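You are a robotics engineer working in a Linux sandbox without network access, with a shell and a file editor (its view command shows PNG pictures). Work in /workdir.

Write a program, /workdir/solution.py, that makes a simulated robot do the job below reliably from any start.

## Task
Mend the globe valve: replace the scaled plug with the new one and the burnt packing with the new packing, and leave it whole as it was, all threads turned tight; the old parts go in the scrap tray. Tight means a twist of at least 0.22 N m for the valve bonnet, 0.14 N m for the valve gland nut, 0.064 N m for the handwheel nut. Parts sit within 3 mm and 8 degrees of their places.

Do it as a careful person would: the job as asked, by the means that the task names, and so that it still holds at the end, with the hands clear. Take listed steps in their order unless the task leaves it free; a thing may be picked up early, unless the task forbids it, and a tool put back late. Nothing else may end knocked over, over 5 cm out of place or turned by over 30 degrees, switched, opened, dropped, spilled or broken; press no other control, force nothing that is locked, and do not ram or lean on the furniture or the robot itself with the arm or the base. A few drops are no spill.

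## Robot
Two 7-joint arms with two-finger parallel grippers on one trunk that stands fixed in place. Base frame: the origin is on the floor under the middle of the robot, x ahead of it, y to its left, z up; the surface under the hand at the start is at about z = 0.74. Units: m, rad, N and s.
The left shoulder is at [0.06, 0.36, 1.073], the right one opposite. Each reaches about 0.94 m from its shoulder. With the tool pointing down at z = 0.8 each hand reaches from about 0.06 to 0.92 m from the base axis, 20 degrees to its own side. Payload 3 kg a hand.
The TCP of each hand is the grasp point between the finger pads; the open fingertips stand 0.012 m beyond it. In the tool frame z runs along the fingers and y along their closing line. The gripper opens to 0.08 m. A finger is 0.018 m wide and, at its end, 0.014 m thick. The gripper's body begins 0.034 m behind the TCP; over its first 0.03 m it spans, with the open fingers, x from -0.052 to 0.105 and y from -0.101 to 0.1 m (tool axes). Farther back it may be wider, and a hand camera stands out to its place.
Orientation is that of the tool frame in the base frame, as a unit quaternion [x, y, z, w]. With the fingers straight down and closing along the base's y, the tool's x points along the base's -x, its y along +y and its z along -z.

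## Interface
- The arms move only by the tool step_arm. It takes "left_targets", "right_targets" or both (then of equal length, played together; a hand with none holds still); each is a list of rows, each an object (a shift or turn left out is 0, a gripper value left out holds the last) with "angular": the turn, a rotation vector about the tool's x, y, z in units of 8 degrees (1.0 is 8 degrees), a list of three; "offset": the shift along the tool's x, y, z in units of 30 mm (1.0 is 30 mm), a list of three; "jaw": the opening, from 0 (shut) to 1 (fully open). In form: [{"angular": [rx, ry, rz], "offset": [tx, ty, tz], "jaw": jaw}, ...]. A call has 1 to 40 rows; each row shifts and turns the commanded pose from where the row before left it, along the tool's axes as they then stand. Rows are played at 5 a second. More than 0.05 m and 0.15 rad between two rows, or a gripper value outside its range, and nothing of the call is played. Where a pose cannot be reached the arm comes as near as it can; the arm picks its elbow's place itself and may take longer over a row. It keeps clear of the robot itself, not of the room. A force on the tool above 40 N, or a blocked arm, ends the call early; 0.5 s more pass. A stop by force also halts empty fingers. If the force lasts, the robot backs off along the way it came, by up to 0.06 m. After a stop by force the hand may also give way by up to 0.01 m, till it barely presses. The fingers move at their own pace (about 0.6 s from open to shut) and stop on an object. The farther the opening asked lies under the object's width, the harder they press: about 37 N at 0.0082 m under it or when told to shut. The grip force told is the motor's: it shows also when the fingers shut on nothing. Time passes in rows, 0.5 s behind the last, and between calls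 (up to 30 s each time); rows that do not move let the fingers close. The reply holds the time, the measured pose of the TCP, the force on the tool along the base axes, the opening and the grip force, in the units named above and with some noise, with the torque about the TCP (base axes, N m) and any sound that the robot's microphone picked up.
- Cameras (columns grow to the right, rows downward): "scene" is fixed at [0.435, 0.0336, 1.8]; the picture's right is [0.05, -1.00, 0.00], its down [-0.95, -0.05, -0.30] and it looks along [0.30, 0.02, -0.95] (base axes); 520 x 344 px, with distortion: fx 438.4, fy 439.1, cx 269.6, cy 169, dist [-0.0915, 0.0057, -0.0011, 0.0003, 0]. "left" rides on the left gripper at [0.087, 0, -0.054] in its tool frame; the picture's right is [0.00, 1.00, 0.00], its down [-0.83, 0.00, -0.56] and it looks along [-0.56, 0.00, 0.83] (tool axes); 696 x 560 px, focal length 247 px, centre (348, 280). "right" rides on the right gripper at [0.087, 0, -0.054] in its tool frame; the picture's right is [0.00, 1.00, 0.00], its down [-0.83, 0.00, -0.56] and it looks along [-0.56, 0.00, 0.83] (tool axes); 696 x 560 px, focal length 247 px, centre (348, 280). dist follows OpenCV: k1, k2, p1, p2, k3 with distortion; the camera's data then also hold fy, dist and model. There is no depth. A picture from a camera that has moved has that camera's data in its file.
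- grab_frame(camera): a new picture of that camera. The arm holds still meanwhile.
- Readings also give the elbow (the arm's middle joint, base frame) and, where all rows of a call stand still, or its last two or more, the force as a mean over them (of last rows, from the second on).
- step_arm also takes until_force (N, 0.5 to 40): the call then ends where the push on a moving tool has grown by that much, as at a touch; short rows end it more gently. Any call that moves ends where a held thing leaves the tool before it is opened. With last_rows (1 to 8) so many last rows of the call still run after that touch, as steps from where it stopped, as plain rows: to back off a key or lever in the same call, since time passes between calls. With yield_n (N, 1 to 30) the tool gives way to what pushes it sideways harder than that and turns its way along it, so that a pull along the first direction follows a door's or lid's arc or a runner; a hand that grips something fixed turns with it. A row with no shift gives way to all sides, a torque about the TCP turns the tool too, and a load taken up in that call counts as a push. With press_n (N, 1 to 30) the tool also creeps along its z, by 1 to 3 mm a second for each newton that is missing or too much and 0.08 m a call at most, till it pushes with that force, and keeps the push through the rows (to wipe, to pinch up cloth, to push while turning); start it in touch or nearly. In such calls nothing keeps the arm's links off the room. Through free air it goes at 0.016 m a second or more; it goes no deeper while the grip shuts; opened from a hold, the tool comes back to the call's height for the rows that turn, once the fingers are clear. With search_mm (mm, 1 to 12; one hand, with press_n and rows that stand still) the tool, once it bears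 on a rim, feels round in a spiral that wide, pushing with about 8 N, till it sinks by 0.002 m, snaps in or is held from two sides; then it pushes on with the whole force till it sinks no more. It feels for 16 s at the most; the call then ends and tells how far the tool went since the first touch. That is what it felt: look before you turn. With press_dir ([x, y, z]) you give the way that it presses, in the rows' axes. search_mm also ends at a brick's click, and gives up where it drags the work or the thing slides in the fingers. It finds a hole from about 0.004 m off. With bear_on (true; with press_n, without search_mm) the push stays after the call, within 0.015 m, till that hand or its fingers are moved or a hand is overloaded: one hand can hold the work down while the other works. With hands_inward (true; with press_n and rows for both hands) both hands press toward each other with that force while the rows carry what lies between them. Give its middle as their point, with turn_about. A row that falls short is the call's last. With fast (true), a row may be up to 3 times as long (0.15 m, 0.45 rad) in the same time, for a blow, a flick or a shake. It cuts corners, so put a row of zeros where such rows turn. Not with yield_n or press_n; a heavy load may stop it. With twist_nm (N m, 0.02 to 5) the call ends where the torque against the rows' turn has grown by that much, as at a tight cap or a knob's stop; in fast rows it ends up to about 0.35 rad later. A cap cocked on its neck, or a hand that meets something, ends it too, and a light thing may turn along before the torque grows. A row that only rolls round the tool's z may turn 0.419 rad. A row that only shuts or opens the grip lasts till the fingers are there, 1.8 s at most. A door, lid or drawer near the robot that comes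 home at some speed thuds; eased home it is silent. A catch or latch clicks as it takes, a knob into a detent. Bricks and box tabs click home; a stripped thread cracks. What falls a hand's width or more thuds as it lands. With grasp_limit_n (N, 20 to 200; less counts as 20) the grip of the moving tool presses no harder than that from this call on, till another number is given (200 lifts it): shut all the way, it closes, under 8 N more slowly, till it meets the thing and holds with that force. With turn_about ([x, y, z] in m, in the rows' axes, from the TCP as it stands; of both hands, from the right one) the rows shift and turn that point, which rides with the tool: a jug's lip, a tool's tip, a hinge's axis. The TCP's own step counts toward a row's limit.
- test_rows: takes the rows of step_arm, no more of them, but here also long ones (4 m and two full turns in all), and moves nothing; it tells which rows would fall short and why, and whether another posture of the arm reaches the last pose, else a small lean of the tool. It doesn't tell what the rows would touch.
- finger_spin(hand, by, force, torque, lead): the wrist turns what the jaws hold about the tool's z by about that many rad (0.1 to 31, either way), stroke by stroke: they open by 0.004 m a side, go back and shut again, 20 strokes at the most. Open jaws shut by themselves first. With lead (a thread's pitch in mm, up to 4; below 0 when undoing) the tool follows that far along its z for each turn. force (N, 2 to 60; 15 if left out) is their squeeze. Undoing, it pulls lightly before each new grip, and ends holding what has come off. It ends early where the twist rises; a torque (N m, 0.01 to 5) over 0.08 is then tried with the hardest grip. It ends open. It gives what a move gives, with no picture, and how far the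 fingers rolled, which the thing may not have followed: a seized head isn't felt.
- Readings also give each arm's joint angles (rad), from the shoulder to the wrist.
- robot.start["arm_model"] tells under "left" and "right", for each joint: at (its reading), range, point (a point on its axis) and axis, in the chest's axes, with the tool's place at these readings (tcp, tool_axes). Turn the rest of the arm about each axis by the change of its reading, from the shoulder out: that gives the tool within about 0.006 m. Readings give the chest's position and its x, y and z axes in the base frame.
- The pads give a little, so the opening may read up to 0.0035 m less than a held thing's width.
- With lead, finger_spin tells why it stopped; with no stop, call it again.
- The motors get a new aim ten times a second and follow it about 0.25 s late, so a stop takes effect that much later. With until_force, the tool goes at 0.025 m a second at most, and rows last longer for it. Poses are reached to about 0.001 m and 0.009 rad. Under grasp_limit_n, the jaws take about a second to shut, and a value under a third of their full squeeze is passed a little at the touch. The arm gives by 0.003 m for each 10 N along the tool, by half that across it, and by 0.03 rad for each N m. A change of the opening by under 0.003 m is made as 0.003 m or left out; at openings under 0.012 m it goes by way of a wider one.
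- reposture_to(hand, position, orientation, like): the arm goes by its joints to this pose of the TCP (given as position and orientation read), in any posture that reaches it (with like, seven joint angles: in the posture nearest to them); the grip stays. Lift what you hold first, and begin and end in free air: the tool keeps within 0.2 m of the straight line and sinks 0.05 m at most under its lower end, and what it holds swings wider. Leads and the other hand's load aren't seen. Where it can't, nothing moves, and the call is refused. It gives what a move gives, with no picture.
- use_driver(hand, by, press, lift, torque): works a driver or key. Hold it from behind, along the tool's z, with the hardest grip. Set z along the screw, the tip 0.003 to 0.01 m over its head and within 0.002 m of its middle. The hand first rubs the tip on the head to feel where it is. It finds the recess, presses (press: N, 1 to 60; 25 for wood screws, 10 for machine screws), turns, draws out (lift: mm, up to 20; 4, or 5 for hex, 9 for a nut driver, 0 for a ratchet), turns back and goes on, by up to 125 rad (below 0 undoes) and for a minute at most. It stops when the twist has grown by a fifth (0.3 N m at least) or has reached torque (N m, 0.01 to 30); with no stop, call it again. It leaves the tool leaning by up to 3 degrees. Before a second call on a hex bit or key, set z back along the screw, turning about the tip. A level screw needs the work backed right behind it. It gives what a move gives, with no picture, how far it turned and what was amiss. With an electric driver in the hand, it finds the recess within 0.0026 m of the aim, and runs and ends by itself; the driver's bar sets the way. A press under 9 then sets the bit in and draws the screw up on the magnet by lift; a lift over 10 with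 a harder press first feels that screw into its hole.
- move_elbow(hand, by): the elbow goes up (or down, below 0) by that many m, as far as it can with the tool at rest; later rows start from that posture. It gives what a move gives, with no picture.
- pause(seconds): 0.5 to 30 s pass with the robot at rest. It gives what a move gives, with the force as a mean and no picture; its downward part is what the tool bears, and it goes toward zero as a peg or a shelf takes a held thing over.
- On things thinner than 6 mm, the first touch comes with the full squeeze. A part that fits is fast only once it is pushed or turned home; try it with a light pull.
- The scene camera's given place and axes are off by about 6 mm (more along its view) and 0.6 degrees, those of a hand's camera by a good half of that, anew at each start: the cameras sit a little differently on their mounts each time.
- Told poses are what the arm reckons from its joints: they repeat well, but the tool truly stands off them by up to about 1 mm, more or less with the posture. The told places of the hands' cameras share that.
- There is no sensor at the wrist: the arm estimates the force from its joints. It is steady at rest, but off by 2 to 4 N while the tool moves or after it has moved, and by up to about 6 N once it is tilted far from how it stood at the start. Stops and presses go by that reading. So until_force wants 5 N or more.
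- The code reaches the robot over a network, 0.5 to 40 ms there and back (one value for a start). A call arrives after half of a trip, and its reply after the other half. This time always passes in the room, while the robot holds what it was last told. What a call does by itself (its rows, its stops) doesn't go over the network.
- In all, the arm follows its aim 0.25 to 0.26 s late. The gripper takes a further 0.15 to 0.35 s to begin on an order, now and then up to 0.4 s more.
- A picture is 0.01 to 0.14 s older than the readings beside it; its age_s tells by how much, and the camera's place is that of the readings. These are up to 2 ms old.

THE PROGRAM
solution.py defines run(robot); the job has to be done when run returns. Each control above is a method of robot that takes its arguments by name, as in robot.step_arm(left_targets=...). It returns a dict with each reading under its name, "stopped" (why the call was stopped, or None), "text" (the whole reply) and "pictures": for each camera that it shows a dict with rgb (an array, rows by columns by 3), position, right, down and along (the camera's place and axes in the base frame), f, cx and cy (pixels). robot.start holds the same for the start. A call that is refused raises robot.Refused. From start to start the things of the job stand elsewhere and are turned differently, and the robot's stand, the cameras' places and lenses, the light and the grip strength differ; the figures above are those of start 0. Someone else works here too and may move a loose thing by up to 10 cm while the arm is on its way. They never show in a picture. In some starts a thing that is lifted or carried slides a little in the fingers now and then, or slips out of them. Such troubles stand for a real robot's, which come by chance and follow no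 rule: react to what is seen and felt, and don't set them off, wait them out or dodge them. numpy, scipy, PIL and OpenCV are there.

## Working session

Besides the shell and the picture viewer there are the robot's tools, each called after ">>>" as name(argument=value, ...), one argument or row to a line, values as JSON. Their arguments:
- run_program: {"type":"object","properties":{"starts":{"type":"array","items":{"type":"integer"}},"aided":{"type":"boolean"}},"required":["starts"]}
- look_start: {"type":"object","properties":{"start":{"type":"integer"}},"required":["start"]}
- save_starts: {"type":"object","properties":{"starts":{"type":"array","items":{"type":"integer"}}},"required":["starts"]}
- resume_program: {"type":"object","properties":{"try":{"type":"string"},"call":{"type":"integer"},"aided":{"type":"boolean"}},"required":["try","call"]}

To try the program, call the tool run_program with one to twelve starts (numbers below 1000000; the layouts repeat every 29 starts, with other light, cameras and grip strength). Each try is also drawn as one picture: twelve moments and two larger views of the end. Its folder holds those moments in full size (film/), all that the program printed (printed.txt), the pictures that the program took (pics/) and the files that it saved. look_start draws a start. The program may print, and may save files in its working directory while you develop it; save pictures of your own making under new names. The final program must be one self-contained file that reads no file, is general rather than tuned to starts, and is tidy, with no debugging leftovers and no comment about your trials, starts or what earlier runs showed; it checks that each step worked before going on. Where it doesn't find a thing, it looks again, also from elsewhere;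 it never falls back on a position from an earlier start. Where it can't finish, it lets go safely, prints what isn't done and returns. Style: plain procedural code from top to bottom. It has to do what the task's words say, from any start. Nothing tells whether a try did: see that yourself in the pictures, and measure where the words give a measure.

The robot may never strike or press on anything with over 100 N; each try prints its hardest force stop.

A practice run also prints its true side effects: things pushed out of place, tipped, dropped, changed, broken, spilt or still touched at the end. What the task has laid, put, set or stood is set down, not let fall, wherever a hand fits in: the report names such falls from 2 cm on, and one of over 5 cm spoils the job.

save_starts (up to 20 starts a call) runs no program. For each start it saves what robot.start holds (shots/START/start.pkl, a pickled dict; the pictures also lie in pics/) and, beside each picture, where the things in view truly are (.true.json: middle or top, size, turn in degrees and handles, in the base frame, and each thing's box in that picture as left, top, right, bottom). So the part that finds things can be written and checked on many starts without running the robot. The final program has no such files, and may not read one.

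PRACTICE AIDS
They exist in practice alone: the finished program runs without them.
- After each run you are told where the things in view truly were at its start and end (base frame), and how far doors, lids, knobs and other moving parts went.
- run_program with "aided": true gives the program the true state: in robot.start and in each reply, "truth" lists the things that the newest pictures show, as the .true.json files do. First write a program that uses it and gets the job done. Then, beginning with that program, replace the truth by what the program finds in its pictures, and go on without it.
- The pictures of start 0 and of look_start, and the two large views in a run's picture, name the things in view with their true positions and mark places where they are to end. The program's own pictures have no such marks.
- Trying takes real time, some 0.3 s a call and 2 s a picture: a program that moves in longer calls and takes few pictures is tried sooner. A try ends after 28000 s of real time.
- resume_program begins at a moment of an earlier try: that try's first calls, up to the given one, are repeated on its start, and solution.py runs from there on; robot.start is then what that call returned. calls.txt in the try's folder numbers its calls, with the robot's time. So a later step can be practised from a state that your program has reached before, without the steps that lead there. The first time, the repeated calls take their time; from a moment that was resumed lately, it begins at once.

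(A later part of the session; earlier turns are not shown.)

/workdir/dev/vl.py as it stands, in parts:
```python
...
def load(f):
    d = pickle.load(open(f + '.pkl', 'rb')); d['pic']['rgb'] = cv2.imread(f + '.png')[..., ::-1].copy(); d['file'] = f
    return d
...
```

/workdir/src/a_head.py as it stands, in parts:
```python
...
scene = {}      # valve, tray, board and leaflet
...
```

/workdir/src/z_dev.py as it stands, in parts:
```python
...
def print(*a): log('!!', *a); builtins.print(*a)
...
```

View /workdir/pics/m.png

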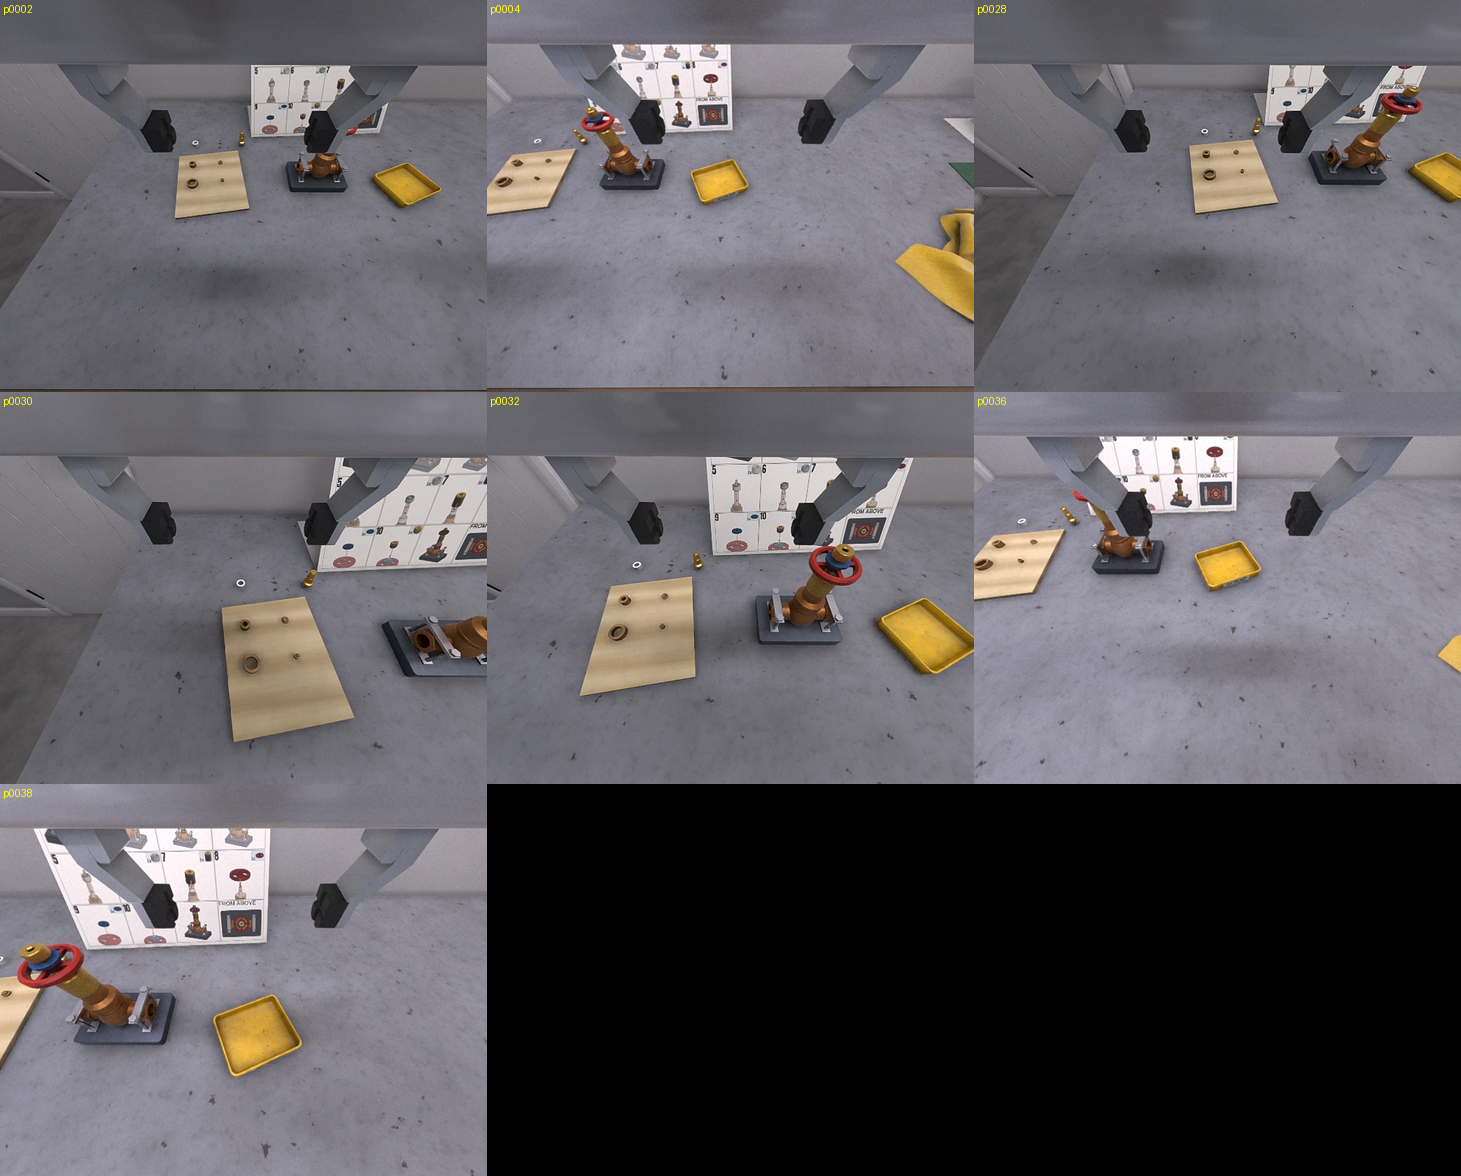

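```bash
cd /workdir; grep -n "draw_off" -A7 runs/031_start0/log.txt | sed -n 40,62p | cut -c1-260; grep -h "|" runs/03[01]_*/log.txt | sed 's/[0-9.-]\+/N/g; s/^ *//' | sort | uniq -c | sort -rn | head -24 | cut -c1-260; grep -n "unscrew_bonnet" -A60 runs/030_start1/log.txt | tail -22 | cut -c1-200; python -c "
import pickle;s=pickle.load(open('shots/0/start.pkl','rb'));print(s['arm_model']['left']['range'],s['arm_model']['right']['range'])"; grep -h "END" runs/030_start1/log.txt; python - <<'E'
import json,glob
for f in glob.glob('/workdir/shots/21/pics/*.true.json')+glob.glob('/workdir/shots/24/pics/*scene.true.json'):
    d=json.load(open(f)); d=d if isinstance(d,list) else d.get('things',d)
    for t in d:
        if any(k in t['name'] for k in('leaflet','tray','new plug')): print(t)
E
```

```text
268-  #237 [397] r step n=1  p=[0.7355 0.0298 0.9683] yaw=30 t=0 d=[-0.5 -0.  -1.7] F=[-0.9, -1.4, -1.7] Mz=-0.01 w=0.0165 q7=0.068
269-  #238 [399] r step n=6  p=[ 0.7163 -0.209   0.97  ] yaw=13 t=0 d=[-0.3  0.5  0. ] F=[-0.5, 0.4, -1.0] Mz=0.02 w=0.0165 q7=0.063
270-  #239 [400] r step n=5  p=[ 0.7171 -0.2096  0.7726] yaw=13 t=0 d=[ 0.5 -0.1  0.2] F=[-2.4, 1.7, 1.0] Mz=0.01 w=0.0165 q7=0.098
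271-  #240 [402] r step n=9 {'until_force': 6} p=[ 0.7168 -0.2097  0.7604] yaw=13 t=0 d=[ 0.2 -0.2  6. ] F=[-0.6, 0.2, -0.6] Mz=-0.03 w=0.0165 q7=0.099
272-       | stopped in row 9 (right hand): touch
--
285: > draw_off right t=411
286-   #251 [414] r step n=9 {'until_force': 14} p=[0.7361 0.0315 0.9266] yaw=30 t=0 d=[ 0.7 -0.6 -7.4] F=[-0.1, 2.1, -2.8] Mz=-0.01 w=0.0036 q7=0.08
287-        | stopped in row 9 (right hand): touch
288:  < Setback draw_off the spindle slipped out of the fingers
289- < Setback lift_off the spindle slipped out of the fingers
290-!! Setback while trying to lift out the bonnet and the spindle: the spindle slipped out of the fingers
291-> make_safe t=414
292-  #252 [415] r step n=1  p=[0.7362 0.0315 0.9268] yaw=30 t=0 d=[0.1 0.  0.2] F=[-0.2, 1.5, -1.5] Mz=-0.01 w=0.0196 q7=0.08
293-  #253 [416] r step n=1  p=[0.7357 0.0318 0.9704] yaw=30 t=0 d=[-0.4  0.3  0.4] F=[0.9, 1.1, -1.6] Mz=0.05 w=0.0196 q7=0.075
294-> search spindle t=416
295-> release_wheel t=416
     39 | stopped in row N (right hand): touch
     29 | strokes: N
     29 | fingers rolled: N
     20 | stopped in row N (left hand): touch
      8 | right hand out of reach, approached as far as the arm can: row N (row N: joint N at its end (N is at the shoulder); short by N m and N rad)
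      4 | stopped in row N (right hand): the force on the tool passed its limit at N N (the readings are from after the stop); the commanded pose is now the measured one
      4 | right hand out of reach, approached as far as the arm can: row N (row N: joint N, N at its end (N is at the shoulder); short by N m and N rad)
      3 | stopped: the twist at the wrist rose to the torque asked for
      2 | heard: thud
191-   #164 [285] r step n=1  p=[ 0.6325 -0.0209  0.8578] yaw=221 t=38 d=[-0.2  1.1 -0.2] F=[1.4, 3.5, 2.2] Mz=-0.31 w=0.0282 q7=-1.895
192-   #165 [289] r step n=10  p=[ 0.6331 -0.0166  0.8584] yaw=111 t=38 d=[-0.8  0.6  0.4] F=[-1.8, 1.3, 2.6] Mz=-0.21 w=0.0285 q7=-0.724
193-   #166 [291] r step n=8  p=[ 0.6323 -0.0219  0.8586] yaw=221 t=38 d=[-0.4  0.1  0.6] F=[-1.7, 1.5, 3.8] Mz=-0.31 w=0.0285 q7=-1.894
194-   #167 [292] r step n=2  p=[ 0.6325 -0.0224  0.8616] yaw=221 t=38 d=[-0.2 -0.4 -0.9] F=[-0.6, 0.7, -0.3] Mz=-0.26 w=0.0285 q7=-1.922
195-  #168 [293] r step n=4 {'until_force': 6} p=[ 0.6328 -0.0217  0.8591] yaw=221 t=38 d=[0.1 0.3 4.6] F=[-1.1, -0.7, 1.5] Mz=0.05 w=0.0285 q7=-1.904
196-       | stopped in row 4 (right hand): touch
197-  #169 [294] r step n=1  p=[ 0.6329 -0.0217  0.8591] yaw=221 t=38 d=[0.2 0.3 0. ] F=[-0.2, -0.8, 2.2] Mz=0.06 w=0.0464 q7=-1.904
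198-  #170 [295] r step n=1  p=[ 0.6021 -0.0476  0.8692] yaw=221 t=38 d=[-0.2  0.4  0.1] F=[0.4, 0.7, 0.9] Mz=-0.36 w=0.0464 q7=-1.684
199-=== step 7 scrap the burnt packing call=170 t=295
200-> lift_off right old packing t=295
201-  #171 [297] r step n=2  p=[ 0.6029 -0.0474  0.9698] yaw=221 t=38 d=[ 0.6  0.6 -0.2] F=[-1.0, 1.3, 1.5] Mz=-0.36 w=0.0464 q7=-2.501
202-  #172 [300] r step n=12  p=[ 0.6361 -0.0201  0.969 ] yaw=31 t=0 d=[ 1.1 -0.1 -1. ] F=[-0.1, 0.2, 1.0] Mz=-0.35 w=0.0346 q7=0.141
203-  #173 [300] r step n=1  p=[ 0.6356 -0.0199  0.9458] yaw=31 t=0 d=[0.6 0.1 0.3] F=[-0.9, 0.1, 1.0] Mz=-0.17 w=0.0346 q7=0.145
204-  #174 pic right valve
205-  #175 [302] r step n=1  p=[ 0.6339 -0.0204  0.8955] yaw=31 t=0 d=[-0.1 -0.4  0. ] F=[0.8, -0.4, 1.4] Mz=0.01 w=0.0346 q7=0.166
206-  #176 [303] r step n=3 {'until_force': 8} p=[ 0.6343 -0.0203  0.8835] yaw=31 t=0 d=[ 0.3 -0.3  0. ] F=[-0.4, 0.2, 1.8] Mz=-0.08 w=0.0346 q7=0.169
207-  #177 [304] r step n=1  p=[ 0.6339 -0.0198  0.8837] yaw=31 t=0 d=[-0.1  0.2  0.2] F=[-0.6, 0.3, 1.5] Mz=-0.02 w=0.0166 q7=0.182
208- > draw_off right t=304
209-   #178 [307] r step n=12 {'until_force': 14} p=[ 0.6335 -0.0205  0.9389] yaw=31 t=0 d=[-0.5 -0.5 -0.1] F=[-1.8, -0.7, 0.3] Mz=-0.17 w=0.0166 q7=0.169
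210-> set_down right t=307
211-  #180 [308] r step n=1  p=[ 0.6337 -0.0205  0.9696] yaw=31 t=0 d=[-0.3 -0.5 -0.4] F=[0.2, 0.6, 0.7] Mz=-0.02 w=0.0166 q7=0.155
212-  #181 [310] r step n=7  p=[ 0.6519 -0.2917  0.9704] yaw=7 t=0 d=[-1.  -0.5  0.4] F=[0.3, 1.0, 0.8] Mz=-0.13 w=0.0166 q7=0.065
[[-2.86234, 2.86234], [-1.72788, 1.72788], [-2.86234, 2.86234], [0.10472, 3.03687], [-2.86234, 2.86234], [-0.57596, 3.12414], [-3.64774, 2.07694]] [[-2.86234, 2.86234], [-1.72788, 1.72788], [-2.86234, 2.86234], [0.10472, 3.03687], [-2.86234, 2.86234], [-0.57596, 3.12414], [-3.64774, 2.07694]]
END new plug [0.634, -0.02, 0.813] 118.0 0
END new packing [0.634, -0.021, 0.866] 138.0 0
END red handwheel [0.423, 0.399, 1.1] -76.0 88
END wheel washer [0.659, 0.115, 0.742] 122.0 0
END valve bonnet [0.635, -0.021, 0.836] 139.0 0
END valve gland nut [0.635, -0.021, 0.868] 42.0 0
END handwheel nut [0.634, -0.02, 0.919] 143.0 0
END scrap tray [0.661, -0.273, 0.751] -114.0 0
END valve spares board [0.622, 0.217, 0.75] -85.0 0
END globe valve body [0.635, -0.021, 0.781] 50.0 0
END valve spindle [0.634, -0.02, 0.87] -159.0 0
END globe valve leaflet [0.886, -0.049, 0.873] -84.0 0
END gland follower [0.634, -0.02, 0.876] -87.0 0
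END burnt packing [0.654, -0.292, 0.749] -43.0 0
END scaled plug [0.669, -0.255, 0.769] -111.0 0
{'name': 'new plug', 'centre': [0.757, 0.224, 0.765], 'size': [0.021, 0.021, 0.05], 'yaw': -112.0, 'tilt': 0, 'foot_top_z': [0.74, 0.79], 'box': [166, 281, 177, 300]}
{'name': 'scrap tray', 'centre': [0.66, -0.32, 0.751], 'size': [0.12, 0.1, 0.022], 'yaw': -82.0, 'tilt': 0, 'foot_top_z': [0.74, 0.762], 'box': [330, 169, 381, 209]}
{'name': 'globe valve leaflet', 'centre': [0.886, -0.129, 0.873], 'size': [0.42, 0.193, 0.265], 'yaw': -84.0, 'tilt': 0, 'foot_top_z': [0.74, 1.005], 'box': [158, 69, 315, 253]}
{'name': 'new plug', 'centre': [0.757, 0.224, 0.765], 'size': [0.021, 0.021, 0.05], 'yaw': -112.0, 'tilt': 0, 'foot_top_z': [0.74, 0.79], 'box': [605, 250, 634, 267]}
{'name': 'scrap tray', 'centre': [0.66, -0.32, 0.751], 'size': [0.12, 0.1, 0.022], 'yaw': -82.0, 'tilt': 0, 'foot_top_z': [0.74, 0.762], 'box': [298, 171, 374, 237]}
{'name': 'globe valve leaflet', 'centre': [0.886, -0.129, 0.873], 'size': [0.42, 0.193, 0.265], 'yaw': -84.0, 'tilt': 0, 'foot_top_z': [0.74, 1.005], 'box': [326, 257, 605, 443]}
{'name': 'new plug', 'centre': [0.757, 0.224, 0.765], 'size': [0.021, 0.021, 0.05], 'yaw': -112.0, 'tilt': 0, 'foot_top_z': [0.74, 0.79], 'box': [389, 217, 400, 232]}
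{'name': 'scrap tray', 'centre': [0.66, -0.32, 0.751], 'size': [0.12, 0.1, 0.022], 'yaw': -82.0, 'tilt': 0, 'foot_top_z': [0.74, 0.762], 'box': [55, 136, 152, 203]}
{'name': 'globe valve leaflet', 'centre': [0.886, -0.129, 0.873], 'size': [0.42, 0.193, 0.265], 'yaw': -84.0, 'tilt': 0, 'foot_top_z': [0.74, 1.005], 'box': [78, 226, 333, 392]}
{'name': 'new plug', 'centre': [0.823, 0.229, 0.753], 'size': [0.021, 0.021, 0.05], 'yaw': 172.0, 'tilt': 79, 'foot_top_z': [0.734, 0.771], 'box': [181, 142, 202, 152]}
```

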